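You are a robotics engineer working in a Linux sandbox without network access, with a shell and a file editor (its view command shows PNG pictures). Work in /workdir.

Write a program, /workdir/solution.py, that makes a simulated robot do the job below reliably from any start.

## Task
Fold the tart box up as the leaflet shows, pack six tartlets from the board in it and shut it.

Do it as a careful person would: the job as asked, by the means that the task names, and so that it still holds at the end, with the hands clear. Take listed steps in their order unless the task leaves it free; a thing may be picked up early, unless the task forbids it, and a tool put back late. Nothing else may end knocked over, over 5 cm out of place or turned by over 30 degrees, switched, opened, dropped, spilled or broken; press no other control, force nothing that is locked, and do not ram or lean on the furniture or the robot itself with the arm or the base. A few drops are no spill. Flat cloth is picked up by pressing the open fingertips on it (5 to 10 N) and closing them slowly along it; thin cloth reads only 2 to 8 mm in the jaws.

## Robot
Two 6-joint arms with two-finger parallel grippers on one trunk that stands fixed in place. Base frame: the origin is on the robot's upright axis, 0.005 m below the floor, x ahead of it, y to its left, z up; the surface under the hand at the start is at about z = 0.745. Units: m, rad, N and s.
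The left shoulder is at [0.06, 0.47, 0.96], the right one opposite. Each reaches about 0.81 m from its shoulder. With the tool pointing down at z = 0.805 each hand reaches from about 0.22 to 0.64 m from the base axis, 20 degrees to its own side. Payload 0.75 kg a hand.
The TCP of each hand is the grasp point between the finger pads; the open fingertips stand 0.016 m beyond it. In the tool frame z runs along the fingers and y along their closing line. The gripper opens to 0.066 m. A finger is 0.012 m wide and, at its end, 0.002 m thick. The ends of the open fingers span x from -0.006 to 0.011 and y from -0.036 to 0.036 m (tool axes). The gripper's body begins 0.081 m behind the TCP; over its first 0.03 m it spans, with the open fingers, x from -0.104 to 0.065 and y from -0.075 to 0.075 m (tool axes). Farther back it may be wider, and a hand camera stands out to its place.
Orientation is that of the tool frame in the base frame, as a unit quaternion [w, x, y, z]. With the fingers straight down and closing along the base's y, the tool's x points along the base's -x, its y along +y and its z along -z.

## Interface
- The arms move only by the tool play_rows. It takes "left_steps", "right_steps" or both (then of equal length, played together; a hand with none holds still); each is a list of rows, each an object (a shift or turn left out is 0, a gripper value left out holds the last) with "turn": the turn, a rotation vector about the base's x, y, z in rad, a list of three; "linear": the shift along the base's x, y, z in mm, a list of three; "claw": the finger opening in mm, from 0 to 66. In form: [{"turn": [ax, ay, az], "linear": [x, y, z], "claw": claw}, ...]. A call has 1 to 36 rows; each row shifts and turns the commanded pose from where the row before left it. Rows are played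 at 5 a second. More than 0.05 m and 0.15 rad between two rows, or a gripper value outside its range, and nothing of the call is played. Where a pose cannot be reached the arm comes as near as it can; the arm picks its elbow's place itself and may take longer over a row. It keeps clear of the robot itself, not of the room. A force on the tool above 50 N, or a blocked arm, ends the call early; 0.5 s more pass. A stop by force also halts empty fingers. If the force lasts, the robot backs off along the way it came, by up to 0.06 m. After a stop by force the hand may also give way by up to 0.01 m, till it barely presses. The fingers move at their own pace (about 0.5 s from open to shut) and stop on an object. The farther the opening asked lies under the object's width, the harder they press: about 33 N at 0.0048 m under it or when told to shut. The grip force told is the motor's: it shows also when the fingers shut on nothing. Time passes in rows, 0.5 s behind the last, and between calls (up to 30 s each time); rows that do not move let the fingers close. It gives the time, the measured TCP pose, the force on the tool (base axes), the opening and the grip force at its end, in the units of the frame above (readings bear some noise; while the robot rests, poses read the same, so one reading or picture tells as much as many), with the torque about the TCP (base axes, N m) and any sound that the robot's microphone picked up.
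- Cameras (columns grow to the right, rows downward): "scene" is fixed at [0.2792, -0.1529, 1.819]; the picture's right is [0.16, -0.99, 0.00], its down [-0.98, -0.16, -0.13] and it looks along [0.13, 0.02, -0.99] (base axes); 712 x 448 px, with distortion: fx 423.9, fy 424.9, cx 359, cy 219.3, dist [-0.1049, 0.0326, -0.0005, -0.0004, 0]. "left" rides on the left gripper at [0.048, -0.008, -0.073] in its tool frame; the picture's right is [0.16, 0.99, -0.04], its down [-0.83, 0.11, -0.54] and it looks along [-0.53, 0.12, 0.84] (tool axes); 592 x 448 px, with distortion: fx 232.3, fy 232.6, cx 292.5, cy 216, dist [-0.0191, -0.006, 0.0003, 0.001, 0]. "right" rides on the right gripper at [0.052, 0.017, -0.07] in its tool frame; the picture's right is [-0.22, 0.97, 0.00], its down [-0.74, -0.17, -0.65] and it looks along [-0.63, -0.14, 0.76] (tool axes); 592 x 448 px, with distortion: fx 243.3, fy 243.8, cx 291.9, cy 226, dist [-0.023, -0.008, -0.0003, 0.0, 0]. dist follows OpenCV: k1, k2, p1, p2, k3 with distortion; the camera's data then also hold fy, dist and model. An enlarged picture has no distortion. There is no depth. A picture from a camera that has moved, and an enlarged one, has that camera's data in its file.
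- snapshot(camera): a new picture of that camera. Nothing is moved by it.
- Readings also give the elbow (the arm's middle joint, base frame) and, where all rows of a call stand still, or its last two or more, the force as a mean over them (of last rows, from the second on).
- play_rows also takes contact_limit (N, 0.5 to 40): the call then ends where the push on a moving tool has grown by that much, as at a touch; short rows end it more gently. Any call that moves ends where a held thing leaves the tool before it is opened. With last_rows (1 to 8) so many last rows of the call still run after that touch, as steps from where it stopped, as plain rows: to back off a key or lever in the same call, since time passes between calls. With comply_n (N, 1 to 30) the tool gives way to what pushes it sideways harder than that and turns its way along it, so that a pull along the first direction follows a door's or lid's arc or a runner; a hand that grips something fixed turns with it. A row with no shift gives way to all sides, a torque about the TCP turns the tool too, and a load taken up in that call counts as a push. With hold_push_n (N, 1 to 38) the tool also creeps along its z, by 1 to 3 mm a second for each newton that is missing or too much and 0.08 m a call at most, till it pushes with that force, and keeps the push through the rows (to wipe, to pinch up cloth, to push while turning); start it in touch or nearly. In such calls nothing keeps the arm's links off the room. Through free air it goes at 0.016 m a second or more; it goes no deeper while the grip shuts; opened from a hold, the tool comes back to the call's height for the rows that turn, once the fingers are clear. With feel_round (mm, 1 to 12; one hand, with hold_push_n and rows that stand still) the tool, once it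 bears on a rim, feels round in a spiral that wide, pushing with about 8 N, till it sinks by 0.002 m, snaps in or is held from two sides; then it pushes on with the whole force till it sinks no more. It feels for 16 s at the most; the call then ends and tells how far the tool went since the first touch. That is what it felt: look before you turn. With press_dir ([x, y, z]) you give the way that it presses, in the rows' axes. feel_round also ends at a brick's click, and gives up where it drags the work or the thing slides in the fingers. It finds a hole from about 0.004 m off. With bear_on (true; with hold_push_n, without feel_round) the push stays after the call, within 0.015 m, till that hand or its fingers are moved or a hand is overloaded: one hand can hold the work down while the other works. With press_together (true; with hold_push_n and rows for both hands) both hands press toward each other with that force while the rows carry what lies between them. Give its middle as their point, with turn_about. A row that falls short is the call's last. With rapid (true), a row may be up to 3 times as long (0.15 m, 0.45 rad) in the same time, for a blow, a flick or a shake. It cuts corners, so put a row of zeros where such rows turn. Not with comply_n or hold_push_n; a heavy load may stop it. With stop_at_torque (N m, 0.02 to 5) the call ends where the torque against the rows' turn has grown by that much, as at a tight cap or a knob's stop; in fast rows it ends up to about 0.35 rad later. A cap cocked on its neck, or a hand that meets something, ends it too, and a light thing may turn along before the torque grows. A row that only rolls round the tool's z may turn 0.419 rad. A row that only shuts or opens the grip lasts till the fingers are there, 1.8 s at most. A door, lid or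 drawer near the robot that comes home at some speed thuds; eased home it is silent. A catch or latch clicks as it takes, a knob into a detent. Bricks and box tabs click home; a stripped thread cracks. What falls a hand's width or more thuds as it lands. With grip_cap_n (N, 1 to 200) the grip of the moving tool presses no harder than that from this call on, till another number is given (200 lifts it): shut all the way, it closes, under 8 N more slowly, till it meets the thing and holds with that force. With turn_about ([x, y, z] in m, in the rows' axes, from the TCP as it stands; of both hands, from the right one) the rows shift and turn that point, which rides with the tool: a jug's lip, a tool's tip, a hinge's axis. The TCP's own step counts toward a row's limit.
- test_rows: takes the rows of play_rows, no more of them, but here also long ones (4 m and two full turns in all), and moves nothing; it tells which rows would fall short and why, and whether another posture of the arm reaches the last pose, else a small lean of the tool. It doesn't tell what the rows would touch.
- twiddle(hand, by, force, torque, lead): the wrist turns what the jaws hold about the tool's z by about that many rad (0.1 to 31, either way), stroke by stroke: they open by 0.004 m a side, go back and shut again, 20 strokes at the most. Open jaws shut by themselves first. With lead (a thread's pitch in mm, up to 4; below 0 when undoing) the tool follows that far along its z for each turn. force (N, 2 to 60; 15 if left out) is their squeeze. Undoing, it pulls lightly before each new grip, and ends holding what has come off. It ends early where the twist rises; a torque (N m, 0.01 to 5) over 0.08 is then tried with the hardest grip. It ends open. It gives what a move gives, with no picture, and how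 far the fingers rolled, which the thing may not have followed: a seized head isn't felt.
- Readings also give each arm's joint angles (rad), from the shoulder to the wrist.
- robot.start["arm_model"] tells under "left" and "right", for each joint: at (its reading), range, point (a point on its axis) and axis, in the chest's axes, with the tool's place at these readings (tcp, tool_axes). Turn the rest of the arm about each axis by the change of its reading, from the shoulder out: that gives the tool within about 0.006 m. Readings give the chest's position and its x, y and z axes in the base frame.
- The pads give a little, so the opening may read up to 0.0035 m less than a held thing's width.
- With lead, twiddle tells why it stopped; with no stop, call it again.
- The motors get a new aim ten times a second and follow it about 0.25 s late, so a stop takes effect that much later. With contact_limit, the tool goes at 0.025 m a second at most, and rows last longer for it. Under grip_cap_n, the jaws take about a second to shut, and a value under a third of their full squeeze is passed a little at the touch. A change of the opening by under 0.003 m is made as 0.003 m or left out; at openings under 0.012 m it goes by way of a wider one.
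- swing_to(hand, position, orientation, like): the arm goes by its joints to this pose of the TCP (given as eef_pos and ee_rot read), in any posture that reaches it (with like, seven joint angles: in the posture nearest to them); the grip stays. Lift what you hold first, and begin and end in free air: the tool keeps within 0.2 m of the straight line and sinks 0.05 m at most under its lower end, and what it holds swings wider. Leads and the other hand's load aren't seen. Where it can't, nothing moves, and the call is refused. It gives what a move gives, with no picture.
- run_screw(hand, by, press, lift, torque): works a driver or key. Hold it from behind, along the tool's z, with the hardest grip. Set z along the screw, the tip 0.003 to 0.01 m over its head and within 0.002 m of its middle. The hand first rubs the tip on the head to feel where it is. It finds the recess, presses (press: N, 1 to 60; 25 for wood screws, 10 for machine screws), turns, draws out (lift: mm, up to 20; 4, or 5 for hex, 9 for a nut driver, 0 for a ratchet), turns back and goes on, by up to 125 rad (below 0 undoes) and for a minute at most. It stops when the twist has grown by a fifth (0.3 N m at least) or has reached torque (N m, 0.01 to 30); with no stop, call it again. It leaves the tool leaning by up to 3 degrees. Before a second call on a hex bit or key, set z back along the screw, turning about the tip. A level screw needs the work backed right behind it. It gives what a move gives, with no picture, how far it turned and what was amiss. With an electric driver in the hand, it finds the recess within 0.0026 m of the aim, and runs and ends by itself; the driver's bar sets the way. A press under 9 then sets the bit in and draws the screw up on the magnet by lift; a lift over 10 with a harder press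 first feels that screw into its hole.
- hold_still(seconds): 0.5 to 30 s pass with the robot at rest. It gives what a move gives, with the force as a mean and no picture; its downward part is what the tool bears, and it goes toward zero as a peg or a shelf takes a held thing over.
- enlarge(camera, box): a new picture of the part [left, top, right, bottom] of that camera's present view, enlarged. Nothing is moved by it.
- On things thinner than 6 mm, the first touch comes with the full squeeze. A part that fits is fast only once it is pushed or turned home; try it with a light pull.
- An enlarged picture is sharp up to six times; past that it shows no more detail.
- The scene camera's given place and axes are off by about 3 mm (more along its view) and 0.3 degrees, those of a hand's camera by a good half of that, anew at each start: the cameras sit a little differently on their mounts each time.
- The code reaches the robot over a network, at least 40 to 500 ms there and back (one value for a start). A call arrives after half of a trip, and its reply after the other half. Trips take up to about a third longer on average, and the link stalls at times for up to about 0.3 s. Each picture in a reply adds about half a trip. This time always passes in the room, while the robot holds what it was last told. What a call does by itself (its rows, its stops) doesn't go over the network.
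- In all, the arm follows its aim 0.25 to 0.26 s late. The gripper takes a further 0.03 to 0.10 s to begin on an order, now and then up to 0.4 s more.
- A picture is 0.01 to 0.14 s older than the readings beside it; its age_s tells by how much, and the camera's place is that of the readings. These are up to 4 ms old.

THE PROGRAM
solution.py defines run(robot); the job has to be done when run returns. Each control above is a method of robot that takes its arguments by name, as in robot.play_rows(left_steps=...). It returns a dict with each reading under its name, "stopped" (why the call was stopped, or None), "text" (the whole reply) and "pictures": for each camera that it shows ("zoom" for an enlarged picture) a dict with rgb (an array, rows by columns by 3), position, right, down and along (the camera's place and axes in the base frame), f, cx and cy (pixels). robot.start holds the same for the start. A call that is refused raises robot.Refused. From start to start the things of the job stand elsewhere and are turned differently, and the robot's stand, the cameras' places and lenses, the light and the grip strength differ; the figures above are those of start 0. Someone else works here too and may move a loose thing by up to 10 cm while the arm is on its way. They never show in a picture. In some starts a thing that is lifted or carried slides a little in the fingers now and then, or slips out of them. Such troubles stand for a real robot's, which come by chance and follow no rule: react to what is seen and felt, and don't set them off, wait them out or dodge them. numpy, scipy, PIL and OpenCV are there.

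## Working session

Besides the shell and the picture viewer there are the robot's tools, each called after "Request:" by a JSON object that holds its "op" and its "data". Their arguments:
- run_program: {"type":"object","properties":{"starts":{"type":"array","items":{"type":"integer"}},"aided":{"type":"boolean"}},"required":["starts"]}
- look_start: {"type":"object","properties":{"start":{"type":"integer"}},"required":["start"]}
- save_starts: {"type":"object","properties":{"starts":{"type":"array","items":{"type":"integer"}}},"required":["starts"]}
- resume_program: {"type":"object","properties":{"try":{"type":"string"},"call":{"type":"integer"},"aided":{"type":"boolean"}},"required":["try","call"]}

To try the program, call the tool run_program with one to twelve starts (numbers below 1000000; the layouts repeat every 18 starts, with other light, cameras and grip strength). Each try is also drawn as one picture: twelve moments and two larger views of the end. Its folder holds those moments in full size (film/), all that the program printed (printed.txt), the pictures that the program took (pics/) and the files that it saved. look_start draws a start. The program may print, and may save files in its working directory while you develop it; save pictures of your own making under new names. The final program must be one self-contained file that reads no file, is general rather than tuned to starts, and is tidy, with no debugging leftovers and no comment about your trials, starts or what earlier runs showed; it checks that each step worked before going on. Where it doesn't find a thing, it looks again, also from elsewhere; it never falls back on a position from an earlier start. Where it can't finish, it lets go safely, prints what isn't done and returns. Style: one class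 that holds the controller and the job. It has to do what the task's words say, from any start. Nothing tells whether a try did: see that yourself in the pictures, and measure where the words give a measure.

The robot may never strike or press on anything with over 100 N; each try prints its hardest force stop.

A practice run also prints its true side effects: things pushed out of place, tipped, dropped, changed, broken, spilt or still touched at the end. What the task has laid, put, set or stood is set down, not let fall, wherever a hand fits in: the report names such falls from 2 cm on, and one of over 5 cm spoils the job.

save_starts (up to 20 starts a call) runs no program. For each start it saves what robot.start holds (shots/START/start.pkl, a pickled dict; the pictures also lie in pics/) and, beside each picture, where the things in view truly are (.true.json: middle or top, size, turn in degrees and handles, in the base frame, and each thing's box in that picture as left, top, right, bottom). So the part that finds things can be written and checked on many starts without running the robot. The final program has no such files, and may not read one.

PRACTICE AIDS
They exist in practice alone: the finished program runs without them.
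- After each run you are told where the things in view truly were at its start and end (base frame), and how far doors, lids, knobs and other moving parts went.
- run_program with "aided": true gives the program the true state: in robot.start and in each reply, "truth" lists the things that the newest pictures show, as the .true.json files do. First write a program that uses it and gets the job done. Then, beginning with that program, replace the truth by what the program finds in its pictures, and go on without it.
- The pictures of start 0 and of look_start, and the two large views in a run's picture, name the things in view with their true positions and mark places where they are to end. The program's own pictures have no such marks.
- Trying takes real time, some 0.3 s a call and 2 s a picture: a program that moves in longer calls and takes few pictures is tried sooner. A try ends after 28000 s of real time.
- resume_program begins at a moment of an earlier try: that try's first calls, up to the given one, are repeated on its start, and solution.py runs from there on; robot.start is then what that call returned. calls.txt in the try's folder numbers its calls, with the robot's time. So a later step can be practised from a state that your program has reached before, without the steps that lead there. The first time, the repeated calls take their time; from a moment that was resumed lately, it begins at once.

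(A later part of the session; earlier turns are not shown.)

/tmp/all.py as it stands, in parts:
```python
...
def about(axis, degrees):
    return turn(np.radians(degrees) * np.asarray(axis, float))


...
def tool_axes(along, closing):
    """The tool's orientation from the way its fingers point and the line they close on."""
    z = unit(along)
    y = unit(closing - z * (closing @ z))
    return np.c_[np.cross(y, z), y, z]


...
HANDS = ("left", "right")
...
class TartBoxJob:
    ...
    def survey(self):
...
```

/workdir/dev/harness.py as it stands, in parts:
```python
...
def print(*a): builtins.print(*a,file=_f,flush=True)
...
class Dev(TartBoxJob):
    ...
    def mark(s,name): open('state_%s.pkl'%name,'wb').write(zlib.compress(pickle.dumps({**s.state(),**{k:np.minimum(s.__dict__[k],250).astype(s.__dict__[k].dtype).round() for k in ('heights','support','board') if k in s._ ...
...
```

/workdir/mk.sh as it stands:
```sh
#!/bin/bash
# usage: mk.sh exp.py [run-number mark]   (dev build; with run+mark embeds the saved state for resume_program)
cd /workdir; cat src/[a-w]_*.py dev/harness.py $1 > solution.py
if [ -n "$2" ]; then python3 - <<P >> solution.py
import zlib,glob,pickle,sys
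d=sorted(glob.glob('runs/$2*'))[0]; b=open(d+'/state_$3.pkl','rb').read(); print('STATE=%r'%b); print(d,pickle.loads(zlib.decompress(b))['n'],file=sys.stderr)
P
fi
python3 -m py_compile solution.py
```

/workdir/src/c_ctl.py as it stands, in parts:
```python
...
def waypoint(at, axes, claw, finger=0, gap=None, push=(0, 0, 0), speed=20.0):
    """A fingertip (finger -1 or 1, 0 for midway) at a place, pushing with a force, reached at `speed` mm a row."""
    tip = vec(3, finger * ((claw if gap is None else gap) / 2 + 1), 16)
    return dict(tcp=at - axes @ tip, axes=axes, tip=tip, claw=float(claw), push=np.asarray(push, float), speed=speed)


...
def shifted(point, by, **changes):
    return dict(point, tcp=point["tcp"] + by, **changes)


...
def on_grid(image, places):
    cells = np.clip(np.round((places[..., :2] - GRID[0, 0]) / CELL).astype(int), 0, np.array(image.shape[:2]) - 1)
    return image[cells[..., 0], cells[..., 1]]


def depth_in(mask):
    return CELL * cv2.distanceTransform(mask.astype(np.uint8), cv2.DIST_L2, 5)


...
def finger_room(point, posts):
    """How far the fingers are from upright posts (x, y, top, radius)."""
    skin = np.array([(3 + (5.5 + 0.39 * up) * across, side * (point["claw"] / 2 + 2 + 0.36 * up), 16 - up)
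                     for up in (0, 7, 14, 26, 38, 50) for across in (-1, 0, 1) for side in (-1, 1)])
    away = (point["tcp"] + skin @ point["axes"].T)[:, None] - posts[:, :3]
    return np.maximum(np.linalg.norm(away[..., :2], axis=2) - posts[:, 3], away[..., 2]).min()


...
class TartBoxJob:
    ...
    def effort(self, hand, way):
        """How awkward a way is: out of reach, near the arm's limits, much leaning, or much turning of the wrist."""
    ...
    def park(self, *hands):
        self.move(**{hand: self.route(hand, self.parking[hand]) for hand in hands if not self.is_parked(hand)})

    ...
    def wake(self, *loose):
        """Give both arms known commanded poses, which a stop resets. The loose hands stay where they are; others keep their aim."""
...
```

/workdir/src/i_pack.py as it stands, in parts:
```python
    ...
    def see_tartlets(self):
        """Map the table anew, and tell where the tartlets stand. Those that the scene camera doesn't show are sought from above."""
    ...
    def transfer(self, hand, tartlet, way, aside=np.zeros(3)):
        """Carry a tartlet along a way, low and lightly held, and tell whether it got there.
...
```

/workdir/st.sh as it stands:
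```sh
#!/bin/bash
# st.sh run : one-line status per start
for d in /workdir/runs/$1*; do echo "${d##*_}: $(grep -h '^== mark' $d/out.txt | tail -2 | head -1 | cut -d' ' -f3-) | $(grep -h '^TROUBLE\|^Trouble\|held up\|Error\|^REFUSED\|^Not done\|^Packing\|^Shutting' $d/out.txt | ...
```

Request:
{"op": "run_program", "data": {"starts": [312,325,326,327,328,329,330,331,332,333,334,335], "aided": true}}

```text
start 312: the program ran to its end; ended at 3297 s after 1902 calls; force stops 0; side effects: none; picture: runs/157_start312/film.png
truly, at the start (base frame, m): tart box middle [0.462, 0.301, 0.735], turned -6.0 degrees; tartlet middle [0.402, -0.023, 0.757], turned 88.0 degrees; tart box inside top [0.462, 0.302, 0.737], turned -6.0 degrees; tartlet middle [0.363, -0.078, 0.757], turned 148.0 degrees; tartlet middle [0.385, -0.172, 0.757], turned -105.0 degrees; tartlet middle [0.499, -0.056, 0.757], turned 116.0 degrees; tartlet middle [0.438, -0.12, 0.757], turned 15.0 degrees; tartlet middle [0.33, -0.142, 0.757], turned 54.0 degrees; tart box left front ear middle [0.332, 0.201, 0.735], turned to -0.0 degrees (shut 90.0, open 0.0); tart box front wall middle [0.451, 0.191, 0.735], turned to -0.0 degrees (shut 90.0, open 0.0); tart box wall top middle [0.449, 0.164, 0.735], turned to -0.0 degrees (shut 90.0, open 0.0); board middle [0.396, -0.104, 0.74], turned 142.0 degrees; tart box inner wall middle [0.446, 0.138, 0.735], turned to 0.0 degrees (shut 90.0, open 0.0); tart box left side middle [0.342, 0.312, 0.735], turned to 0.0 degrees (shut 90.0, open 0.0); tart box right front ear middle [0.57, 0.177, 0.735], turned to -0.0 degrees (shut 90.0, open 0.0); tart box left back ear middle [0.353, 0.422, 0.735], turned to 0.0 degrees (shut 90.0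, open 0.0)
truly, at the end (base frame, m): tart box middle [0.396, 0.273, 0.735], turned 4.0 degrees; tartlet middle [0.392, 0.313, 0.748], turned 175.0 degrees; tart box inside top [0.396, 0.275, 0.737], turned 4.0 degrees; tartlet middle [0.398, 0.247, 0.748], turned 131.0 degrees; tartlet middle [0.451, 0.312, 0.748], turned 173.0 degrees; tartlet middle [0.488, 0.057, 0.745], turned 133.0 degrees; tartlet middle [0.438, -0.124, 0.757], turned 14.0 degrees; tartlet middle [0.384, -0.174, 0.757], turned -105.0 degrees; tart box lid flap middle [0.375, 0.549, 0.848], turned to 59.7 degrees (shut 90.0, open 0.0); tart box left lid wing middle [0.291, 0.462, 0.811], turned to 93.3 degrees (shut 90.0, open 0.0); tart box lid middle [0.381, 0.475, 0.793], turned to -0.6 degrees (shut 90.0, open 0.0); tart box right lid wing middle [0.472, 0.476, 0.81], turned to 94.5 degrees (shut 90.0, open 0.0); tart box left back ear middle [0.32, 0.351, 0.759], turned to 89.5 degrees (shut 90.0, open 0.0); tart box back wall middle [0.388, 0.381, 0.746], turned to 27.0 degrees (shut 90.0, open 0.0); tart box right back ear middle [0.46, 0.364, 0.759], turned to 85.0 degrees (shut 90.0, open 0.0); tart box left side middle [0.3, 0.266, 0.759], turned to 89.0 degrees (shut 90.0, open 0.0)
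truly, parts that move: tart box left front ear turns from 90 (shut) to 0 (open) degrees: -0 at the start, -1.1 to 136 on the way, 89.6 at the end; tart box front wall turns from 90 (shut) to 0 (open) degrees: -0 at the start, -1.2 to 90.5 on the way, 89.4 at the end; tart box wall top turns from 90 (shut) to 0 (open) degrees: -0 at the start, -0.1 to 97.5 on the way, 87.1 at the end; tart box inner wall turns from 90 (shut) to 0 (open) degrees: 0 at the start, 0 to 108.5 on the way, 92 at the end; tart box left side turns from 90 (shut) to 0 (open) degrees: 0 at the start, 0 to 116.1 on the way, 89 at the end; tart box right front ear turns from 90 (shut) to 0 (open) degrees: -0 at the start, -1 to 151.9 on the way, 89.6 at the end; tart box left back ear turns from 90 (shut) to 0 (open) degrees: 0 at the start, -1.1 to 90 on the way, 89.5 at the end; tart box left lid wing turns from 90 (shut) to 0 (open) degrees: 0 at the start, 0 to 172 on the way, 93.3 at the end

start 325: the program ran to its end; ended at 1221 s after 545 calls; force stops 0; side effects: none; picture: runs/157_start325/film.png
truly, at the start (base frame, m): tart box middle [0.391, 0.235, 0.742], turned 10.0 degrees; tartlet middle [0.488, -0.198, 0.763], turned -54.0 degrees; tart box inside top [0.391, 0.237, 0.743], turned 10.0 degrees; tartlet middle [0.394, -0.262, 0.763], turned 91.0 degrees; tartlet middle [0.463, -0.292, 0.763], turned -55.0 degrees; tartlet middle [0.383, -0.202, 0.763], turned 24.0 degrees; tartlet middle [0.312, -0.253, 0.763], turned -78.0 degrees; tartlet middle [0.317, -0.185, 0.763], turned 72.0 degrees; tart box inner wall middle [0.419, 0.074, 0.742], turned to 0.0 degrees (shut 90.0, open 0.0); tart box wall top middle [0.415, 0.1, 0.742], turned to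 -0.0 degrees (shut 90.0, open 0.0); tart box left front ear middle [0.292, 0.104, 0.742], turned to -0.0 degrees (shut 90.0, open 0.0); tart box front wall middle [0.41, 0.127, 0.742], turned to -0.0 degrees (shut 90.0, open 0.0); tart box left side middle [0.273, 0.215, 0.742], turned to 0.0 degrees (shut 90.0, open 0.0); tart box right front ear middle [0.529, 0.145, 0.742], turned to -0.0 degrees (shut 90.0, open 0.0); board middle [0.388, -0.228, 0.746], turned 83.0 degrees; box leaflet middle [0.676, 0.135, 0.873], turned -89.0 degrees
truly, at the end (base frame, m): tart box middle [0.39, -0.047, 0.742], turned -3.0 degrees; tart box inside top [0.39, -0.045, 0.743], turned -3.0 degrees; board middle [0.388, -0.229, 0.746], turned 83.0 degrees
truly, parts that move: tart box inner wall turns from 90 (shut) to 0 (open) degrees: 0 at the start, 0 to 108.6 on the way, 87.3 at the end; tart box wall top turns from 90 (shut) to 0 (open) degrees: -0 at the start, -0.1 to 97 on the way, 91.8 at the end; tart box left front ear turns from 90 (shut) to 0 (open) degrees: -0 at the start, -1.2 to 152 on the way, 89.6 at the end; tart box front wall turns from 90 (shut) to 0 (open) degrees: -0 at the start, -0.1 to 90.9 on the way, 89.4 at the end; tart box left side turns from 90 (shut) to 0 (open) degrees: 0 at the start, 0 to 114.4 on the way, 89.4 at the end; tart box right front ear turns from 90 (shut) to 0 (open) degrees: -0 at the start, -1 to 151.3 on the way, 89.6 at the end; tart box lid flap turns from 90 (shut) to 0 (open) degrees: 0 at the start, 0 to 129.2 on the way, 87.2 at the end; tart box left lid wing turns from 90 (shut) to 0 (open) degrees: 0 at the start, 0 to 172 on the way, 93.2 at the end

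start 326: the program ran to its end; ended at 1255 s after 564 calls; force stops 0; side effects: none; picture: runs/157_start326/film.png
truly, at the start (base frame, m): tart box middle [0.428, 0.078, 0.745], turned -5.0 degrees; tartlet middle [0.351, -0.295, 0.766], turned 111.0 degrees; tart box inside top [0.428, 0.08, 0.747], turned -5.0 degrees; tartlet middle [0.441, -0.307, 0.766], turned 89.0 degrees; tartlet middle [0.535, -0.261, 0.766], turned 10.0 degrees; tartlet middle [0.457, -0.24, 0.766], turned 149.0 degrees; tartlet middle [0.39, -0.235, 0.766], turned -42.0 degrees; tartlet middle [0.519, -0.362, 0.766], turned 107.0 degrees; tart box left front ear middle [0.298, -0.022, 0.745], turned to -0.0 degrees (shut 90.0, open 0.0); tart box left side middle [0.308, 0.09, 0.745], turned to 0.0 degrees (shut 90.0, open 0.0); tart box front wall middle [0.417, -0.031, 0.745], turned to -0.0 degrees (shut 90.0, open 0.0); tart box wall top middle [0.415, -0.058, 0.745], turned to -0.0 degrees (shut 90.0, open 0.0); tart box inner wall middle [0.412, -0.084, 0.745], turned to 0.0 degrees (shut 90.0, open 0.0); board middle [0.453, -0.285, 0.75], turned -110.0 degrees; tart box left back ear middle [0.318, 0.199, 0.745], turned to 0.0 degrees (shut 90.0, open 0.0); tart box back wall middle [0.438, 0.188, 0.745], turned to -0.0 degrees (shut 90.0, open 0.0)
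truly, at the end (base frame, m): tart box middle [0.371, -0.048, 0.745], turned -1.0 degrees; tart box inside top [0.371, -0.046, 0.747], turned -1.0 degrees; board middle [0.453, -0.285, 0.75], turned -111.0 degrees
truly, parts that move: tart box left front ear turns from 90 (shut) to 0 (open) degrees: -0 at the start, -1 to 153.1 on the way, 89.6 at the end; tart box left side turns from 90 (shut) to 0 (open) degrees: 0 at the start, 0 to 120.2 on the way, 89.6 at the end; tart box front wall turns from 90 (shut) to 0 (open) degrees: -0 at the start, -0.3 to 91.2 on the way, 89.4 at the end; tart box wall top turns from 90 (shut) to 0 (open) degrees: -0 at the start, -0.1 to 96.9 on the way, 93.7 at the end; tart box inner wall turns from 90 (shut) to 0 (open) degrees: 0 at the start, 0 to 109.8 on the way, 85.4 at the end; tart box left back ear turns from 90 (shut) to 0 (open) degrees: 0 at the start, -1.1 to 90 on the way, 90 at the end; tart box back wall turns from 90 (shut) to 0 (open) degrees: -0 at the start, -1.8 to 90.5 on the way, 90.5 at the end; tart box lid flap turns from 90 (shut) to 0 (open) degrees: 0 at the start, 0 to 143.1 on the way, 87.2 at the end

start 327: the program ran to its end; ended at 1376 s after 561 calls; force stops 0; side effects: none; picture: runs/157_start327/film.png
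truly, at the start (base frame, m): tart box middle [0.477, 0.079, 0.749], turned -29.0 degrees; tartlet middle [0.32, -0.295, 0.77], turned -119.0 degrees; tart box inside top [0.477, 0.08, 0.751], turned -29.0 degrees; tartlet middle [0.516, -0.2, 0.77], turned 80.0 degrees; tartlet middle [0.324, -0.182, 0.77], turned -155.0 degrees; tartlet middle [0.397, -0.282, 0.77], turned 29.0 degrees; tartlet middle [0.413, -0.222, 0.77], turned -170.0 degrees; tartlet middle [0.501, -0.28, 0.77], turned 15.0 degrees; board middle [0.411, -0.25, 0.754], turned 87.0 degrees; tart box left front ear middle [0.317, 0.04, 0.749], turned to -0.0 degrees (shut 90.0, open 0.0); tart box inner wall middle [0.396, -0.064, 0.749], turned to 0.0 degrees (shut 90.0, open 0.0); tart box wall top middle [0.409, -0.041, 0.749], turned to -0.0 degrees (shut 90.0, open 0.0); tart box front wall middle [0.422, -0.017, 0.749], turned to -0.0 degrees (shut 90.0, open 0.0); tart box left side middle [0.372, 0.138, 0.749], turned to 0.0 degrees (shut 90.0, open 0.0); tart box right front ear middle [0.526, -0.078, 0.749], turned to -0.0 degrees (shut 90.0, open 0.0); tart box left back ear middle [0.426, 0.233, 0.749], turned to 0.0 degrees (shut 90.0, open 0.0)
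truly, at the end (base frame, m): tart box middle [0.38, -0.043, 0.749], turned -4.0 degrees; tart box inside top [0.381, -0.041, 0.751], turned -4.0 degrees; board middle [0.411, -0.25, 0.754], turned 87.0 degrees
truly, parts that move: tart box left front ear turns from 90 (shut) to 0 (open) degrees: -0 at the start, -1.1 to 152.8 on the way, 89.6 at the end; tart box inner wall turns from 90 (shut) to 0 (open) degrees: 0 at the start, 0 to 109.3 on the way, 86.8 at the end; tart box wall top turns from 90 (shut) to 0 (open) degrees: -0 at the start, -0.1 to 97.9 on the way, 92.4 at the end; tart box front wall turns from 90 (shut) to 0 (open) degrees: -0 at the start, -0.8 to 90.6 on the way, 89.4 at the end; tart box left side turns from 90 (shut) to 0 (open) degrees: 0 at the start, 0 to 111.8 on the way, 89.4 at the end; tart box right front ear turns from 90 (shut) to 0 (open) degrees: -0 at the start, -2.1 to 152.3 on the way, 89.6 at the end; tart box left back ear turns from 90 (shut) to 0 (open) degrees: 0 at the start, -1.1 to 90 on the way, 90 at the end; tart box left lid wing turns from 90 (shut) to 0 (open) degrees: 0 at the start, 0 to 172 on the way, 93.9 at the end

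start 328: the program ran to its end; ended at 1531 s after 677 calls; force stops 0; side effects: none; picture: runs/157_start328/film.png
truly, at the start (base frame, m): tart box middle [0.302, 0.248, 0.744], turned 10.0 degrees; tartlet middle [0.395, -0.201, 0.765], turned 38.0 degrees; tart box inside top [0.302, 0.25, 0.745], turned 10.0 degrees; tartlet middle [0.413, -0.115, 0.765], turned 165.0 degrees; tartlet middle [0.329, -0.15, 0.765], turned 87.0 degrees; tartlet middle [0.358, 0.02, 0.765], turned -49.0 degrees; tartlet middle [0.442, -0.004, 0.765], turned 171.0 degrees; tartlet middle [0.354, -0.091, 0.765], turned 77.0 degrees; board middle [0.384, -0.094, 0.748], turned -12.0 degrees; tart box front wall middle [0.322, 0.14, 0.744], turned to -0.0 degrees (shut 90.0, open 0.0); tart box wall top middle [0.327, 0.113, 0.744], turned to -0.0 degrees (shut 90.0, open 0.0); tart box inner wall middle [0.331, 0.087, 0.744], turned to 0.0 degrees (shut 90.0, open 0.0); tart box left front ear middle [0.204, 0.116, 0.744], turned to -0.0 degrees (shut 90.0, open 0.0); tart box right front ear middle [0.44, 0.159, 0.744], turned to -0.0 degrees (shut 90.0, open 0.0); tart box left side middle [0.184, 0.226, 0.744], turned to 0.0 degrees (shut 90.0, open 0.0); tart box right side middle [0.42, 0.27, 0.744], turned to 0.0 degrees (shut 90.0, open 0.0)
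truly, at the end (base frame, m): tart box middle [0.386, 0.146, 0.744], turned -3.0 degrees; tartlet middle [0.395, 0.178, 0.756], turned 26.0 degrees; tart box inside top [0.387, 0.147, 0.745], turned -3.0 degrees; tartlet middle [0.384, 0.117, 0.756], turned -166.0 degrees; tartlet middle [0.445, 0.177, 0.756], turned 138.0 degrees; tartlet middle [0.44, 0.112, 0.756], turned -150.0 degrees; tartlet middle [0.335, 0.181, 0.756], turned -17.0 degrees; tartlet middle [0.332, 0.114, 0.756], turned 37.0 degrees
truly, parts that move: tart box front wall turns from 90 (shut) to 0 (open) degrees: -0 at the start, -1.1 to 90.5 on the way, 89.4 at the end; tart box wall top turns from 90 (shut) to 0 (open) degrees: -0 at the start, -0.1 to 97.6 on the way, 94.4 at the end; tart box inner wall turns from 90 (shut) to 0 (open) degrees: 0 at the start, 0 to 109.4 on the way, 84.8 at the end; tart box left front ear turns from 90 (shut) to 0 (open) degrees: -0 at the start, -1.1 to 151.4 on the way, 89.6 at the end; tart box right front ear turns from 90 (shut) to 0 (open) degrees: -0 at the start, -1.1 to 142.5 on the way, 89.6 at the end; tart box left side turns from 90 (shut) to 0 (open) degrees: 0 at the start, 0 to 119.3 on the way, 89.6 at the end; tart box right side turns from 90 (shut) to 0 (open) degrees: 0 at the start, 0 to 128.1 on the way, 89.7 at the end; tart box lid flap turns from 90 (shut) to 0 (open) degrees: 0 at the start, 0 to 117.7 on the way, 84.8 at the end

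start 329: the program ran to its end; ended at 1383 s after 552 calls; force stops 1, the hardest at 50 N; side effects: none; picture: runs/157_start329/film.png
truly, at the start (base frame, m): tart box middle [0.286, 0.109, 0.734], turned -36.0 degrees; tartlet middle [0.385, -0.242, 0.755], turned 152.0 degrees; tart box inside top [0.287, 0.111, 0.736], turned -36.0 degrees; tartlet middle [0.428, -0.147, 0.755], turned -44.0 degrees; tartlet middle [0.32, -0.139, 0.755], turned -173.0 degrees; tartlet middle [0.399, -0.319, 0.755], turned 9.0 degrees; tartlet middle [0.307, -0.242, 0.755], turned 176.0 degrees; tartlet middle [0.319, -0.306, 0.755], turned 71.0 degrees; board middle [0.358, -0.232, 0.739], turned -8.0 degrees; tart box front wall middle [0.221, 0.02, 0.734], turned to -0.0 degrees (shut 90.0, open 0.0); tart box right front ear middle [0.316, -0.052, 0.734], turned to -0.0 degrees (shut 90.0, open 0.0); tart box wall top middle [0.205, -0.001, 0.734], turned to -0.0 degrees (shut 90.0, open 0.0); tart box inner wall middle [0.189, -0.023, 0.734], turned to 0.0 degrees (shut 90.0, open 0.0); tart box right side middle [0.383, 0.039, 0.734], turned to 0.0 degrees (shut 90.0, open 0.0); tart box left side middle [0.188, 0.18, 0.734], turned to 0.0 degrees (shut 90.0, open 0.0); tart box back wall middle [0.351, 0.198, 0.734], turned to -0.0 degrees (shut 90.0, open 0.0)
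truly, at the end (base frame, m): tart box middle [0.36, -0.004, 0.734], turned 1.0 degrees; board middle [0.358, -0.232, 0.739], turned -8.0 degrees
truly, parts that move: tart box front wall turns from 90 (shut) to 0 (open) degrees: -0 at the start, -0.7 to 89.9 on the way, 89.4 at the end; tart box right front ear turns from 90 (shut) to 0 (open) degrees: -0 at the start, -1.1 to 152.2 on the way, 89.6 at the end; tart box wall top turns from 90 (shut) to 0 (open) degrees: -0 at the start, -0.1 to 97.4 on the way, 81.7 at the end; tart box inner wall turns from 90 (shut) to 0 (open) degrees: 0 at the start, 0 to 108.6 on the way, 97.3 at the end; tart box right side turns from 90 (shut) to 0 (open) degrees: 0 at the start, 0 to 130.4 on the way, 89.5 at the end; tart box left side turns from 90 (shut) to 0 (open) degrees: 0 at the start, 0 to 116.9 on the way, 88.9 at the end; tart box back wall turns from 90 (shut) to 0 (open) degrees: -0 at the start, -1.7 to 90.5 on the way, 90.5 at the end; tart box left lid wing turns from 90 (shut) to 0 (open) degrees: 0 at the start, 0 to 172 on the way, 95.4 at the end

start 330: the program ran to its end; ended at 1420 s after 626 calls; force stops 0; side effects: none; picture: runs/157_start330/film.png
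truly, at the start (base frame, m): tart box middle [0.462, 0.301, 0.735], turned -6.0 degrees; tartlet middle [0.402, -0.023, 0.757], turned 88.0 degrees; tart box inside top [0.462, 0.302, 0.737], turned -6.0 degrees; tartlet middle [0.363, -0.078, 0.757], turned 148.0 degrees; tartlet middle [0.385, -0.172, 0.757], turned -105.0 degrees; tartlet middle [0.499, -0.056, 0.757], turned 116.0 degrees; tartlet middle [0.438, -0.12, 0.757], turned 15.0 degrees; tartlet middle [0.33, -0.142, 0.757], turned 54.0 degrees; board middle [0.396, -0.104, 0.74], turned 142.0 degrees; tart box left front ear middle [0.332, 0.201, 0.735], turned to -0.0 degrees (shut 90.0, open 0.0); tart box inner wall middle [0.446, 0.138, 0.735], turned to 0.0 degrees (shut 90.0, open 0.0); tart box wall top middle [0.449, 0.164, 0.735], turned to -0.0 degrees (shut 90.0, open 0.0); tart box front wall middle [0.451, 0.191, 0.735], turned to -0.0 degrees (shut 90.0, open 0.0); tart box left side middle [0.342, 0.312, 0.735], turned to 0.0 degrees (shut 90.0, open 0.0); tart box right front ear middle [0.57, 0.177, 0.735], turned to -0.0 degrees (shut 90.0, open 0.0); tart box left back ear middle [0.353, 0.422, 0.735], turned to 0.0 degrees (shut 90.0, open 0.0)
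truly, at the end (base frame, m): tart box middle [0.358, 0.124, 0.735], turned 8.0 degrees; tartlet middle [0.353, 0.159, 0.748], turned 178.0 degrees; tart box inside top [0.358, 0.126, 0.737], turned 8.0 degrees; tartlet middle [0.408, 0.168, 0.748], turned 114.0 degrees; tartlet middle [0.414, 0.103, 0.748], turned 160.0 degrees; tartlet middle [0.299, 0.151, 0.748], turned -31.0 degrees
truly, parts that move: tart box left front ear turns from 90 (shut) to 0 (open) degrees: -0 at the start, -1.1 to 151.8 on the way, 89.6 at the end; tart box inner wall turns from 90 (shut) to 0 (open) degrees: 0 at the start, 0 to 109.1 on the way, 85.5 at the end; tart box wall top turns from 90 (shut) to 0 (open) degrees: -0 at the start, -0.1 to 97 on the way, 93.6 at the end; tart box front wall turns from 90 (shut) to 0 (open) degrees: -0 at the start, -1.2 to 90.5 on the way, 89.4 at the end; tart box left side turns from 90 (shut) to 0 (open) degrees: 0 at the start, 0 to 119.6 on the way, 89.6 at the end; tart box right front ear turns from 90 (shut) to 0 (open) degrees: -0 at the start, -1.1 to 152 on the way, 89.6 at the end; tart box left back ear turns from 90 (shut) to 0 (open) degrees: 0 at the start, -1.1 to 90 on the way, 90 at the end; tart box left lid wing turns from 90 (shut) to 0 (open) degrees: 0 at the start, 0 to 171.2 on the way, 93 at the end

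start 331: the program ran to its end; ended at 1288 s after 524 calls; force stops 0; side effects: none; picture: runs/157_start331/film.png
truly, at the start (base frame, m): tart box middle [0.356, 0.135, 0.743], turned 5.0 degrees; tartlet middle [0.381, -0.291, 0.764], turned -103.0 degrees; tart box inside top [0.356, 0.137, 0.744], turned 5.0 degrees; tartlet middle [0.534, -0.231, 0.764], turned -83.0 degrees; tartlet middle [0.431, -0.163, 0.764], turned -135.0 degrees; tartlet middle [0.375, -0.195, 0.764], turned -61.0 degrees; tartlet middle [0.47, -0.267, 0.764], turned 67.0 degrees; tartlet middle [0.526, -0.128, 0.764], turned 96.0 degrees; tart box front wall middle [0.365, 0.025, 0.743], turned to -0.0 degrees (shut 90.0, open 0.0); tart box wall top middle [0.367, -0.001, 0.743], turned to -0.0 degrees (shut 90.0, open 0.0); tart box inner wall middle [0.369, -0.028, 0.743], turned to 0.0 degrees (shut 90.0, open 0.0); tart box left front ear middle [0.246, 0.014, 0.743], turned to -0.0 degrees (shut 90.0, open 0.0); tart box right front ear middle [0.485, 0.033, 0.743], turned to -0.0 degrees (shut 90.0, open 0.0); tart box left side middle [0.236, 0.126, 0.743], turned to 0.0 degrees (shut 90.0, open 0.0); tart box right side middle [0.476, 0.145, 0.743], turned to 0.0 degrees (shut 90.0, open 0.0); board middle [0.457, -0.204, 0.747], turned -71.0 degrees
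truly, at the end (base frame, m): tart box middle [0.371, -0.023, 0.743], turned 0.0 degrees; tart box inside top [0.371, -0.021, 0.744], turned 0.0 degrees
truly, parts that move: tart box front wall turns from 90 (shut) to 0 (open) degrees: -0 at the start, -0.3 to 90.1 on the way, 89.4 at the end; tart box wall top turns from 90 (shut) to 0 (open) degrees: -0 at the start, -0.1 to 97.6 on the way, 94.7 at the end; tart box inner wall turns from 90 (shut) to 0 (open) degrees: 0 at the start, 0 to 108.7 on the way, 84.4 at the end; tart box left front ear turns from 90 (shut) to 0 (open) degrees: -0 at the start, -1.1 to 152.4 on the way, 89.6 at the end; tart box right front ear turns from 90 (shut) to 0 (open) degrees: -0 at the start, -1 to 142.3 on the way, 89.6 at the end; tart box left side turns from 90 (shut) to 0 (open) degrees: 0 at the start, 0 to 132.5 on the way, 89.7 at the end; tart box right side turns from 90 (shut) to 0 (open) degrees: 0 at the start, 0 to 134.6 on the way, 89.7 at the end; tart box lid flap turns from 90 (shut) to 0 (open) degrees: 0 at the start, 0 to 139.6 on the way, 86.8 at the end

start 332: the program ran to its end; ended at 1291 s after 541 calls; force stops 0; side effects: none; picture: runs/157_start332/film.png
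truly, at the start (base frame, m): tart box middle [0.432, 0.131, 0.743], turned -31.0 degrees; tartlet middle [0.398, -0.192, 0.764], turned -142.0 degrees; tart box inside top [0.433, 0.133, 0.745], turned -31.0 degrees; tartlet middle [0.302, -0.162, 0.764], turned -137.0 degrees; tartlet middle [0.36, -0.121, 0.764], turned 39.0 degrees; tartlet middle [0.413, -0.266, 0.764], turned 39.0 degrees; tartlet middle [0.333, -0.33, 0.764], turned -170.0 degrees; tartlet middle [0.29, -0.223, 0.764], turned -8.0 degrees; tart box front wall middle [0.376, 0.037, 0.743], turned to -0.0 degrees (shut 90.0, open 0.0); tart box wall top middle [0.362, 0.014, 0.743], turned to -0.0 degrees (shut 90.0, open 0.0); tart box left front ear middle [0.271, 0.096, 0.743], turned to -0.0 degrees (shut 90.0, open 0.0); tart box inner wall middle [0.348, -0.009, 0.743], turned to 0.0 degrees (shut 90.0, open 0.0); tart box left side middle [0.329, 0.193, 0.743], turned to 0.0 degrees (shut 90.0, open 0.0); tart box right front ear middle [0.478, -0.027, 0.743], turned to -0.0 degrees (shut 90.0, open 0.0); tart box right side middle [0.535, 0.07, 0.743], turned to 0.0 degrees (shut 90.0, open 0.0); tart box back wall middle [0.488, 0.226, 0.743], turned to -0.0 degrees (shut 90.0, open 0.0)
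truly, at the end (base frame, m): tart box middle [0.384, 0.013, 0.743], turned -1.0 degrees; tartlet middle [0.385, 0.048, 0.755], turned -37.0 degrees; tart box inside top [0.384, 0.014, 0.745], turned -1.0 degrees; tartlet middle [0.385, -0.017, 0.755], turned 38.0 degrees; tartlet middle [0.438, 0.048, 0.755], turned -76.0 degrees; board middle [0.353, -0.222, 0.748], turned -160.0 degrees
truly, parts that move: tart box front wall turns from 90 (shut) to 0 (open) degrees: -0 at the start, -0.6 to 90.5 on the way, 89.4 at the end; tart box wall top turns from 90 (shut) to 0 (open) degrees: -0 at the start, -0.1 to 97.5 on the way, 91.7 at the end; tart box left front ear turns from 90 (shut) to 0 (open) degrees: -0 at the start, -1.1 to 151.6 on the way, 89.6 at the end; tart box inner wall turns from 90 (shut) to 0 (open) degrees: 0 at the start, 0 to 108.7 on the way, 87.5 at the end; tart box left side turns from 90 (shut) to 0 (open) degrees: 0 at the start, 0 to 113 on the way, 89.4 at the end; tart box right front ear turns from 90 (shut) to 0 (open) degrees: -0 at the start, -1.1 to 151.5 on the way, 89.6 at the end; tart box right side turns from 90 (shut) to 0 (open) degrees: 0 at the start, 0 to 113.4 on the way, 89.4 at the end; tart box back wall turns from 90 (shut) to 0 (open) degrees: -0 at the start, -1.8 to 90.5 on the way, 89.6 at the end

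start 333: the program ran to its end; ended at 1590 s after 681 calls; force stops 0; side effects: none; picture: runs/157_start333/film.png
truly, at the start (base frame, m): tart box middle [0.326, 0.29, 0.748], turned 47.0 degrees; tartlet middle [0.468, -0.172, 0.77], turned -65.0 degrees; tart box inside top [0.325, 0.291, 0.75], turned 47.0 degrees; tartlet middle [0.392, -0.136, 0.77], turned -102.0 degrees; tartlet middle [0.35, 0.015, 0.77], turned 51.0 degrees; tartlet middle [0.444, 0.023, 0.77], turned 145.0 degrees; tartlet middle [0.36, -0.053, 0.77], turned -118.0 degrees; tartlet middle [0.455, -0.051, 0.77], turned -67.0 degrees; board middle [0.42, -0.068, 0.753], turned -177.0 degrees; tart box front wall middle [0.407, 0.214, 0.748], turned to -0.0 degrees (shut 90.0, open 0.0); tart box wall top middle [0.427, 0.196, 0.748], turned to -0.0 degrees (shut 90.0, open 0.0); tart box left side middle [0.245, 0.201, 0.748], turned to 0.0 degrees (shut 90.0, open 0.0); tart box left front ear middle [0.327, 0.125, 0.748], turned to -0.0 degrees (shut 90.0, open 0.0); tart box inner wall middle [0.446, 0.178, 0.748], turned to 0.0 degrees (shut 90.0, open 0.0); tart box right side middle [0.408, 0.378, 0.748], turned to 0.0 degrees (shut 90.0, open 0.0); tart box right front ear middle [0.491, 0.301, 0.748], turned to -0.0 degrees (shut 90.0, open 0.0)
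truly, at the end (base frame, m): tart box middle [0.383, 0.166, 0.748], turned 3.0 degrees; tartlet middle [0.383, 0.2, 0.761], turned 97.0 degrees; tart box inside top [0.383, 0.168, 0.75], turned 3.0 degrees; tartlet middle [0.385, 0.14, 0.761], turned -100.0 degrees; tartlet middle [0.439, 0.206, 0.761], turned 175.0 degrees; tartlet middle [0.438, 0.141, 0.761], turned -37.0 degrees; tartlet middle [0.318, 0.2, 0.761], turned 166.0 degrees; tartlet middle [0.332, 0.131, 0.761], turned -65.0 degrees
truly, parts that move: tart box front wall turns from 90 (shut) to 0 (open) degrees: -0 at the start, -1.4 to 90.4 on the way, 89.4 at the end; tart box wall top turns from 90 (shut) to 0 (open) degrees: -0 at the start, -0 to 98.2 on the way, 88.5 at the end; tart box left side turns from 90 (shut) to 0 (open) degrees: 0 at the start, 0 to 112.3 on the way, 89.1 at the end; tart box left front ear turns from 90 (shut) to 0 (open) degrees: -0 at the start, -1.1 to 151.9 on the way, 89.6 at the end; tart box inner wall turns from 90 (shut) to 0 (open) degrees: 0 at the start, 0 to 109.3 on the way, 90.6 at the end; tart box right side turns from 90 (shut) to 0 (open) degrees: 0 at the start, 0 to 131.2 on the way, 89.4 at the end; tart box right front ear turns from 90 (shut) to 0 (open) degrees: -0 at the start, -1.2 to 153.5 on the way, 89.6 at the end; tart box right lid wing turns from 90 (shut) to 0 (open) degrees: 0 at the start, 0 to 172 on the way, 94.7 at the end

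start 334: the program ran to its end; ended at 1223 s after 566 calls; force stops 0; side effects: none; picture: runs/157_start334/film.png
truly, at the start (base frame, m): tart box middle [0.417, 0.221, 0.74], turned 24.0 degrees; tartlet middle [0.42, -0.108, 0.761], turned -101.0 degrees; tart box inside top [0.416, 0.222, 0.741], turned 24.0 degrees; tartlet middle [0.366, -0.199, 0.761], turned 80.0 degrees; tartlet middle [0.468, -0.272, 0.761], turned 156.0 degrees; tartlet middle [0.458, -0.169, 0.761], turned -38.0 degrees; tartlet middle [0.405, -0.282, 0.761], turned 84.0 degrees; tartlet middle [0.331, -0.119, 0.761], turned 34.0 degrees; board middle [0.409, -0.19, 0.744], turned -155.0 degrees; tart box left front ear middle [0.353, 0.069, 0.74], turned to -0.0 degrees (shut 90.0, open 0.0); tart box left side middle [0.307, 0.172, 0.74], turned to 0.0 degrees (shut 90.0, open 0.0); tart box front wall middle [0.462, 0.12, 0.74], turned to -0.0 degrees (shut 90.0, open 0.0); tart box wall top middle [0.473, 0.095, 0.74], turned to -0.0 degrees (shut 90.0, open 0.0); tart box inner wall middle [0.483, 0.071, 0.74], turned to 0.0 degrees (shut 90.0, open 0.0); tart box left back ear middle [0.263, 0.273, 0.74], turned to 0.0 degrees (shut 90.0, open 0.0); tart box back wall middle [0.372, 0.322, 0.74], turned to -0.0 degrees (shut 90.0, open 0.0)
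truly, at the end (base frame, m): tart box middle [0.369, 0.044, 0.74], turned 0.0 degrees; tartlet middle [0.371, 0.076, 0.752], turned 76.0 degrees; tartlet middle [0.426, 0.078, 0.752], turned -43.0 degrees
truly, parts that move: tart box left front ear turns from 90 (shut) to 0 (open) degrees: -0 at the start, -1.1 to 152.9 on the way, 89.6 at the end; tart box left side turns from 90 (shut) to 0 (open) degrees: 0 at the start, 0 to 119 on the way, 89.4 at the end; tart box front wall turns from 90 (shut) to 0 (open) degrees: -0 at the start, -1.3 to 90.4 on the way, 89.4 at the end; tart box wall top turns from 90 (shut) to 0 (open) degrees: -0 at the start, -0 to 97.4 on the way, 93.2 at the end; tart box inner wall turns from 90 (shut) to 0 (open) degrees: 0 at the start, 0 to 109.3 on the way, 85.9 at the end; tart box left back ear turns from 90 (shut) to 0 (open) degrees: 0 at the start, -1.1 to 90.7 on the way, 90.1 at the end; tart box back wall turns from 90 (shut) to 0 (open) degrees: -0 at the start, -1.9 to 90.5 on the way, 90.5 at the end; tart box lid flap turns from 90 (shut) to 0 (open) degrees: 0 at the start, 0 to 132.4 on the way, 87.4 at the end

start 335: the program ran to its end; ended at 1640 s after 647 calls; force stops 0; side effects: none; picture: runs/157_start335/film.png
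truly, at the start (base frame, m): tart box middle [0.281, 0.369, 0.748], turned 6.0 degrees; tartlet middle [0.422, 0.06, 0.77], turned 175.0 degrees; tart box inside top [0.281, 0.371, 0.75], turned 6.0 degrees; tartlet middle [0.357, 0.06, 0.77], turned -124.0 degrees; tartlet middle [0.434, -0.024, 0.77], turned -164.0 degrees; tartlet middle [0.526, -0.032, 0.77], turned 154.0 degrees; tartlet middle [0.492, 0.055, 0.77], turned -32.0 degrees; tartlet middle [0.365, -0.023, 0.77], turned -73.0 degrees; box leaflet middle [0.6, 0.385, 0.88], turned -87.0 degrees; tart box right side middle [0.4, 0.381, 0.748], turned to 0.0 degrees (shut 90.0, open 0.0); tart box right front ear middle [0.411, 0.27, 0.748], turned to -0.0 degrees (shut 90.0, open 0.0); tart box right back ear middle [0.389, 0.491, 0.748], turned to 0.0 degrees (shut 90.0, open 0.0); tart box front wall middle [0.292, 0.26, 0.748], turned to -0.0 degrees (shut 90.0, open 0.0); tart box wall top middle [0.295, 0.233, 0.748], turned to -0.0 degrees (shut 90.0, open 0.0); tart box inner wall middle [0.297, 0.207, 0.748], turned to 0.0 degrees (shut 90.0, open 0.0); tart box back wall middle [0.27, 0.479, 0.748], turned to -0.0 degrees (shut 90.0, open 0.0)
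truly, at the end (base frame, m): tart box middle [0.386, 0.193, 0.748], turned -1.0 degrees; tartlet middle [0.388, 0.224, 0.761], turned -75.0 degrees; tart box inside top [0.386, 0.195, 0.75], turned -1.0 degrees; tartlet middle [0.385, 0.163, 0.761], turned 175.0 degrees; tartlet middle [0.443, 0.228, 0.761], turned -65.0 degrees; tartlet middle [0.443, 0.162, 0.761], turned -34.0 degrees; tartlet middle [0.332, 0.227, 0.761], turned 123.0 degrees; tartlet middle [0.331, 0.164, 0.761], turned 154.0 degrees; tart box left back ear middle [0.317, 0.278, 0.772], turned to 89.4 degrees (shut 90.0, open 0.0)
truly, parts that move: tart box right side turns from 90 (shut) to 0 (open) degrees: 0 at the start, 0 to 112.4 on the way, 89.5 at the end; tart box right front ear turns from 90 (shut) to 0 (open) degrees: -0 at the start, -1.2 to 142.9 on the way, 89.6 at the end; tart box right back ear turns from 90 (shut) to 0 (open) degrees: 0 at the start, -1.2 to 90 on the way, 90 at the end; tart box front wall turns from 90 (shut) to 0 (open) degrees: -0 at the start, -2.1 to 91 on the way, 89.4 at the end; tart box wall top turns from 90 (shut) to 0 (open) degrees: -0 at the start, -0 to 97.9 on the way, 83.8 at the end; tart box inner wall turns from 90 (shut) to 0 (open) degrees: 0 at the start, 0 to 109.3 on the way, 95.2 at the end; tart box back wall turns from 90 (shut) to 0 (open) degrees: -0 at the start, -1.7 to 90.5 on the way, 87.4 at the end; tart box lid flap turns from 90 (shut) to 0 (open) degrees: 0 at the start, 0 to 126.9 on the way, 86.2 at the end
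```

```bash
cd /workdir; ./st.sh 157; cp -r src src_157; sed -n '/== mark back/,$p' runs/157_start312/out.txt | grep -v 'left the tool\|^offset' | cut -c1-100 | head -60; grep -B2 -m1 'force on the' runs/157_start329/out.txt | cut -c1-150; cat mont.py | head -20
```

```text
start312: back 426 t=1079 |  3 Trouble packing the tartlets: the tartlets are not all in the box; 1 Not done packed;
start325: shut 545 t=1221 | 
start326: shut 564 t=1255 | 
start327: shut 561 t=1375 | 
start328: shut 677 t=1530 | 
start329: shut 552 t=1382 |  1 Trouble folding the lid flap: stopped in row 3 (left hand): the force on the tool passed its limit at 50 N;
start330: shut 626 t=1419 | 
start331: shut 524 t=1287 | 
start332: shut 541 t=1291 | 
start333: shut 681 t=1590 | 
start334: shut 566 t=1222 | 
start335: shut 647 t=1639 | 
== mark back 426 t=1079
goal packing [356.  136.    7.5] [16.]
430 look (-4 0 -1)  272/128 box=(2 2 1)
goal packing [356.  136.    7.5] [16.]
435 look (-4 0 -1)  280/121 box=0
436 look (0 2 0) bw~24 322/76 
transfer left 27 [402. -20.  12.] 6 -90 -9
443 look (0 -0 0) bw~24 324/81 
transfer left 47 [363. -74.  12.] 186 -30 18
holds 0.41 0.58 44.1 0.6
holds 0.43 0.66 44.1 0.4
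470 look (0 0 -0) bw~24 327/72 
transfer left 10 [347.1 176.8   3.2] 6 0 0
holds 0.48 0.44 44.1 0.5
holds 0.48 0.44 44.1 0.8
494 look (-0 0 -0) bw~24 334/65 
transfer left 68 [421. -43.  12.] 6 -45 -18
holds 0.41 0.56 44.1 0.6
holds 0.39 0.55 43.9 0.7
522 look (-0 -2 0) bw~24 325/71 l=-2
transfer left 79 [ 331. -138.   12.] 7 -60 -36
holds 0.39 0.38 44.1 0.7
holds 0.11 -0.0 44.1 0.1
551 look (0 1 0) bw~24 307/92 
only 5
transfer left 38 [372.  21.  12.] 7 -90 0
562 look (-0 0 0) bw~24 307/89 
only 5
transfer left 38 [371.  21.  12.] 7 -90 0
575 look (-0 -0 -0) bw~24 307/84 
only 5
transfer left 38 [371.  21.  12.] 7 -90 0
586 look (0 0 0) bw~24 309/88 
only 5
transfer left 38 [372.  21.  12.] 7 -90 0
596 look (-0 -0 -0) bw~24 308/88 
only 5
transfer left 38 [371.  21.  12.] 7 -90 0
605 look (0 -0 0) bw~24 305/88 
transfer left 42 [371.  28.  12.] 7 0 0
holds 0.45 0.59 47.5 3.4
holds 0.1 0.56 43.0 0.1
search 15 324
625 look (60 133 -2) bw~24 398/27 l=-1 bw=27 rbe=89
transfer left 33 [419.4 150.8   0. ] 4 -90 0
holds 0.46 0.57 44.3 0.8
holds 0.49 0.46 44.3 0.8
646 look (-0 0 -0) bw~24 406/27 rbe=85
transfer left 107 [500. -56.  12.] 4 -45 -36
holds 0.33 0.46 44.1 0.5
holds 0.11 0.0 43.7 0.0
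672 look (0 0 0) bw~24 409/30 
transfer left 34 [475.  62.  12.] 4 0 -9
holds 0.27 0.78 44.9 0.0
691 look (-0 -0 -0) bw~24 405/29 
transfer left 34 [475.  65.  12.] 4 0 -9
holds 0.12 0.8 43.9 0.0
710 look (-0 -0 -0) bw~24 405/28 
transfer left 34 [475.  65.  12.] 4 0 -9
721 look (0 0 0) bw~24 408/27 
319 lift_edge: L(-0.4 273.5 2.9)(-0.9 336.3 12.2) F(6 9 39) g61.5/12 lf=19
320 lift_edge: L(-0.3 273.4 3.1)(-0.7 335.8 14.2) F(4 10 35) g61.3/11 lf=22
  !! ['stopped in row 3 (left hand): the force on the tool passed its limit at 50 N (the readings are from after the stop); the commanded pose is now 
import sys
from PIL import Image
def mont(files,out,cols=2,scale=1.0):
    ims=[Image.open(f).convert('RGB') for f in files]
    w=max(i.width for i in ims);h=max(i.height for i in ims)
    rows=(len(ims)+cols-1)//cols
    M=Image.new('RGB',(w*cols,h*rows))
    for k,i in enumerate(ims): M.paste(i,((k%cols)*w,(k//cols)*h))
    if scale!=1: M=M.resize((int(M.width*scale),int(M.height*scale)),Image.LANCZOS)
    M.save(out)
if __name__=='__main__':
    mont(sys.argv[4:],sys.argv[1],int(sys.argv[2]),float(sys.argv[3]))
```

```bash
cd /workdir && cat > dev/x9.py <<'E'
AIDED=False
def exp(g):
    g.wake(*HANDS); g.survey(); g.mark('cal'); g.quiet=True
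    P=[0,0]
    def on_tartlet(place,yaw,lean,claw):
        axes = about(Z, yaw) @ about(Y, lean) @ tool_axes(-Z, Y)
        return waypoint(place + Z * (g.table + P[0]) + axes[:, 2] * P[1], axes, claw, speed=12)
    g.on_tartlet=on_tartlet; ok=False
    for k in range(36):
        P[:]=((19,13.5),(10.5,5),(15,10.5))[k%3]
        if not ok or k%6==0:
            g.park(*HANDS); T=g.see_tartlets()
        best=[]
        for j,t in enumerate(T):
            tops=np.c_[np.delete(T,j,0)+Z*(g.table+22),np.full(len(T)-1,25.)]
            for yaw in range(0,360,20):
                way=[on_tartlet(np.r_[t[:2],z],yaw,-36,66) for z in (12,44,44,12)]
                best.append((g.effort('left',way)+np.interp(finger_room(way[0],tops),(-20,-2,3,10),(600,60,15,0))-on_grid(depth_in(g.board),t)/3,j,yaw,way))
        _,j,yaw,way=min(best,key=lambda b:b[0])
        ok=g.transfer('left',T[j],way[:2]+[shifted(way[1],X*60),shifted(way[1],X*-40)]+way[2:]); print('RES',P[1],int(ok),j,yaw)
E
./mk.sh dev/x9.py; sed -n '/def map_table/,/def /p' src/d_see.py src/e_plan.py
```

```text
    def map_table(self, picture):
        """Note the table's top, the board, and what else stands about."""
        def cleaned(mask):
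```

Request:
{"op": "run_program", "data": {"starts": [312], "aided": true}}

```text
start 312: the program ran to its end; ended at 1123 s after 718 calls; force stops 0; side effects: tartlet broken; picture: runs/158_start312/film.png
truly, at the start (base frame, m): tart box middle [0.462, 0.301, 0.735], turned -6.0 degrees; tartlet middle [0.402, -0.023, 0.757], turned 88.0 degrees; tart box inside top [0.462, 0.302, 0.737], turned -6.0 degrees; tartlet middle [0.363, -0.078, 0.757], turned 148.0 degrees; tartlet middle [0.385, -0.172, 0.757], turned -105.0 degrees; tartlet middle [0.499, -0.056, 0.757], turned 116.0 degrees; tartlet middle [0.438, -0.12, 0.757], turned 15.0 degrees; tartlet middle [0.33, -0.142, 0.757], turned 54.0 degrees; tart box left front ear middle [0.332, 0.201, 0.735], turned to -0.0 degrees (shut 90.0, open 0.0); tart box front wall middle [0.451, 0.191, 0.735], turned to -0.0 degrees (shut 90.0, open 0.0); tart box wall top middle [0.449, 0.164, 0.735], turned to -0.0 degrees (shut 90.0, open 0.0); board middle [0.396, -0.104, 0.74], turned 142.0 degrees; tart box inner wall middle [0.446, 0.138, 0.735], turned to 0.0 degrees (shut 90.0, open 0.0); tart box left side middle [0.342, 0.312, 0.735], turned to 0.0 degrees (shut 90.0, open 0.0); tart box right front ear middle [0.57, 0.177, 0.735], turned to -0.0 degrees (shut 90.0, open 0.0); tart box left back ear middle [0.353, 0.422, 0.735], turned to 0.0 degrees (shut 90.0, open 0.0)
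truly, at the end (base frame, m): tart box middle [0.462, 0.301, 0.735], turned -6.0 degrees; tartlet middle [0.384, -0.047, 0.754], turned 150.0 degrees; tart box inside top [0.462, 0.302, 0.737], turned -6.0 degrees; tartlet middle [0.351, -0.083, 0.757], turned 148.0 degrees; tartlet middle [0.383, -0.172, 0.757], turned -104.0 degrees; tartlet middle [0.496, -0.055, 0.757], turned 116.0 degrees; tartlet middle [0.436, -0.12, 0.757], turned 15.0 degrees; tartlet middle [0.327, -0.143, 0.757], turned 54.0 degrees; board middle [0.394, -0.104, 0.74], turned 142.0 degrees; tart box inner wall middle [0.446, 0.138, 0.735], turned to 0.0 degrees (shut 90.0, open 0.0); tart box wall top middle [0.449, 0.164, 0.735], turned to -0.0 degrees (shut 90.0, open 0.0); tart box front wall middle [0.451, 0.191, 0.735], turned to -0.0 degrees (shut 90.0, open 0.0); tart box left front ear middle [0.332, 0.201, 0.735], turned to -0.0 degrees (shut 90.0, open 0.0); tart box right front ear middle [0.57, 0.177, 0.735], turned to -0.0 degrees (shut 90.0, open 0.0); tart box left side middle [0.342, 0.312, 0.735], turned to 0.0 degrees (shut 90.0, open 0.0); tart box right side middle [0.582, 0.289, 0.735], turned to 0.0 degrees (shut 90.0, open 0.0)
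truly, parts that move: tart box left front ear turns from 90 (shut) to 0 (open) degrees: -0 at the start, -0 to -0 on the way, -0 at the end; tart box front wall turns from 90 (shut) to 0 (open) degrees: -0 at the start, -0 to -0 on the way, -0 at the end; tart box wall top turns from 90 (shut) to 0 (open) degrees: -0 at the start, -0 to -0 on the way, -0 at the end; tart box inner wall turns from 90 (shut) to 0 (open) degrees: 0 at the start, 0 to 0 on the way, 0 at the end; tart box left side turns from 90 (shut) to 0 (open) degrees: 0 at the start, 0 to 0 on the way, 0 at the end; tart box right front ear turns from 90 (shut) to 0 (open) degrees: -0 at the start, -0 to -0 on the way, -0 at the end; tart box left back ear turns from 90 (shut) to 0 (open) degrees: 0 at the start, 0 to 0 on the way, 0 at the end; tart box left lid wing turns from 90 (shut) to 0 (open) degrees: 0 at the start, 0 to 0 on the way, 0 at the end
```

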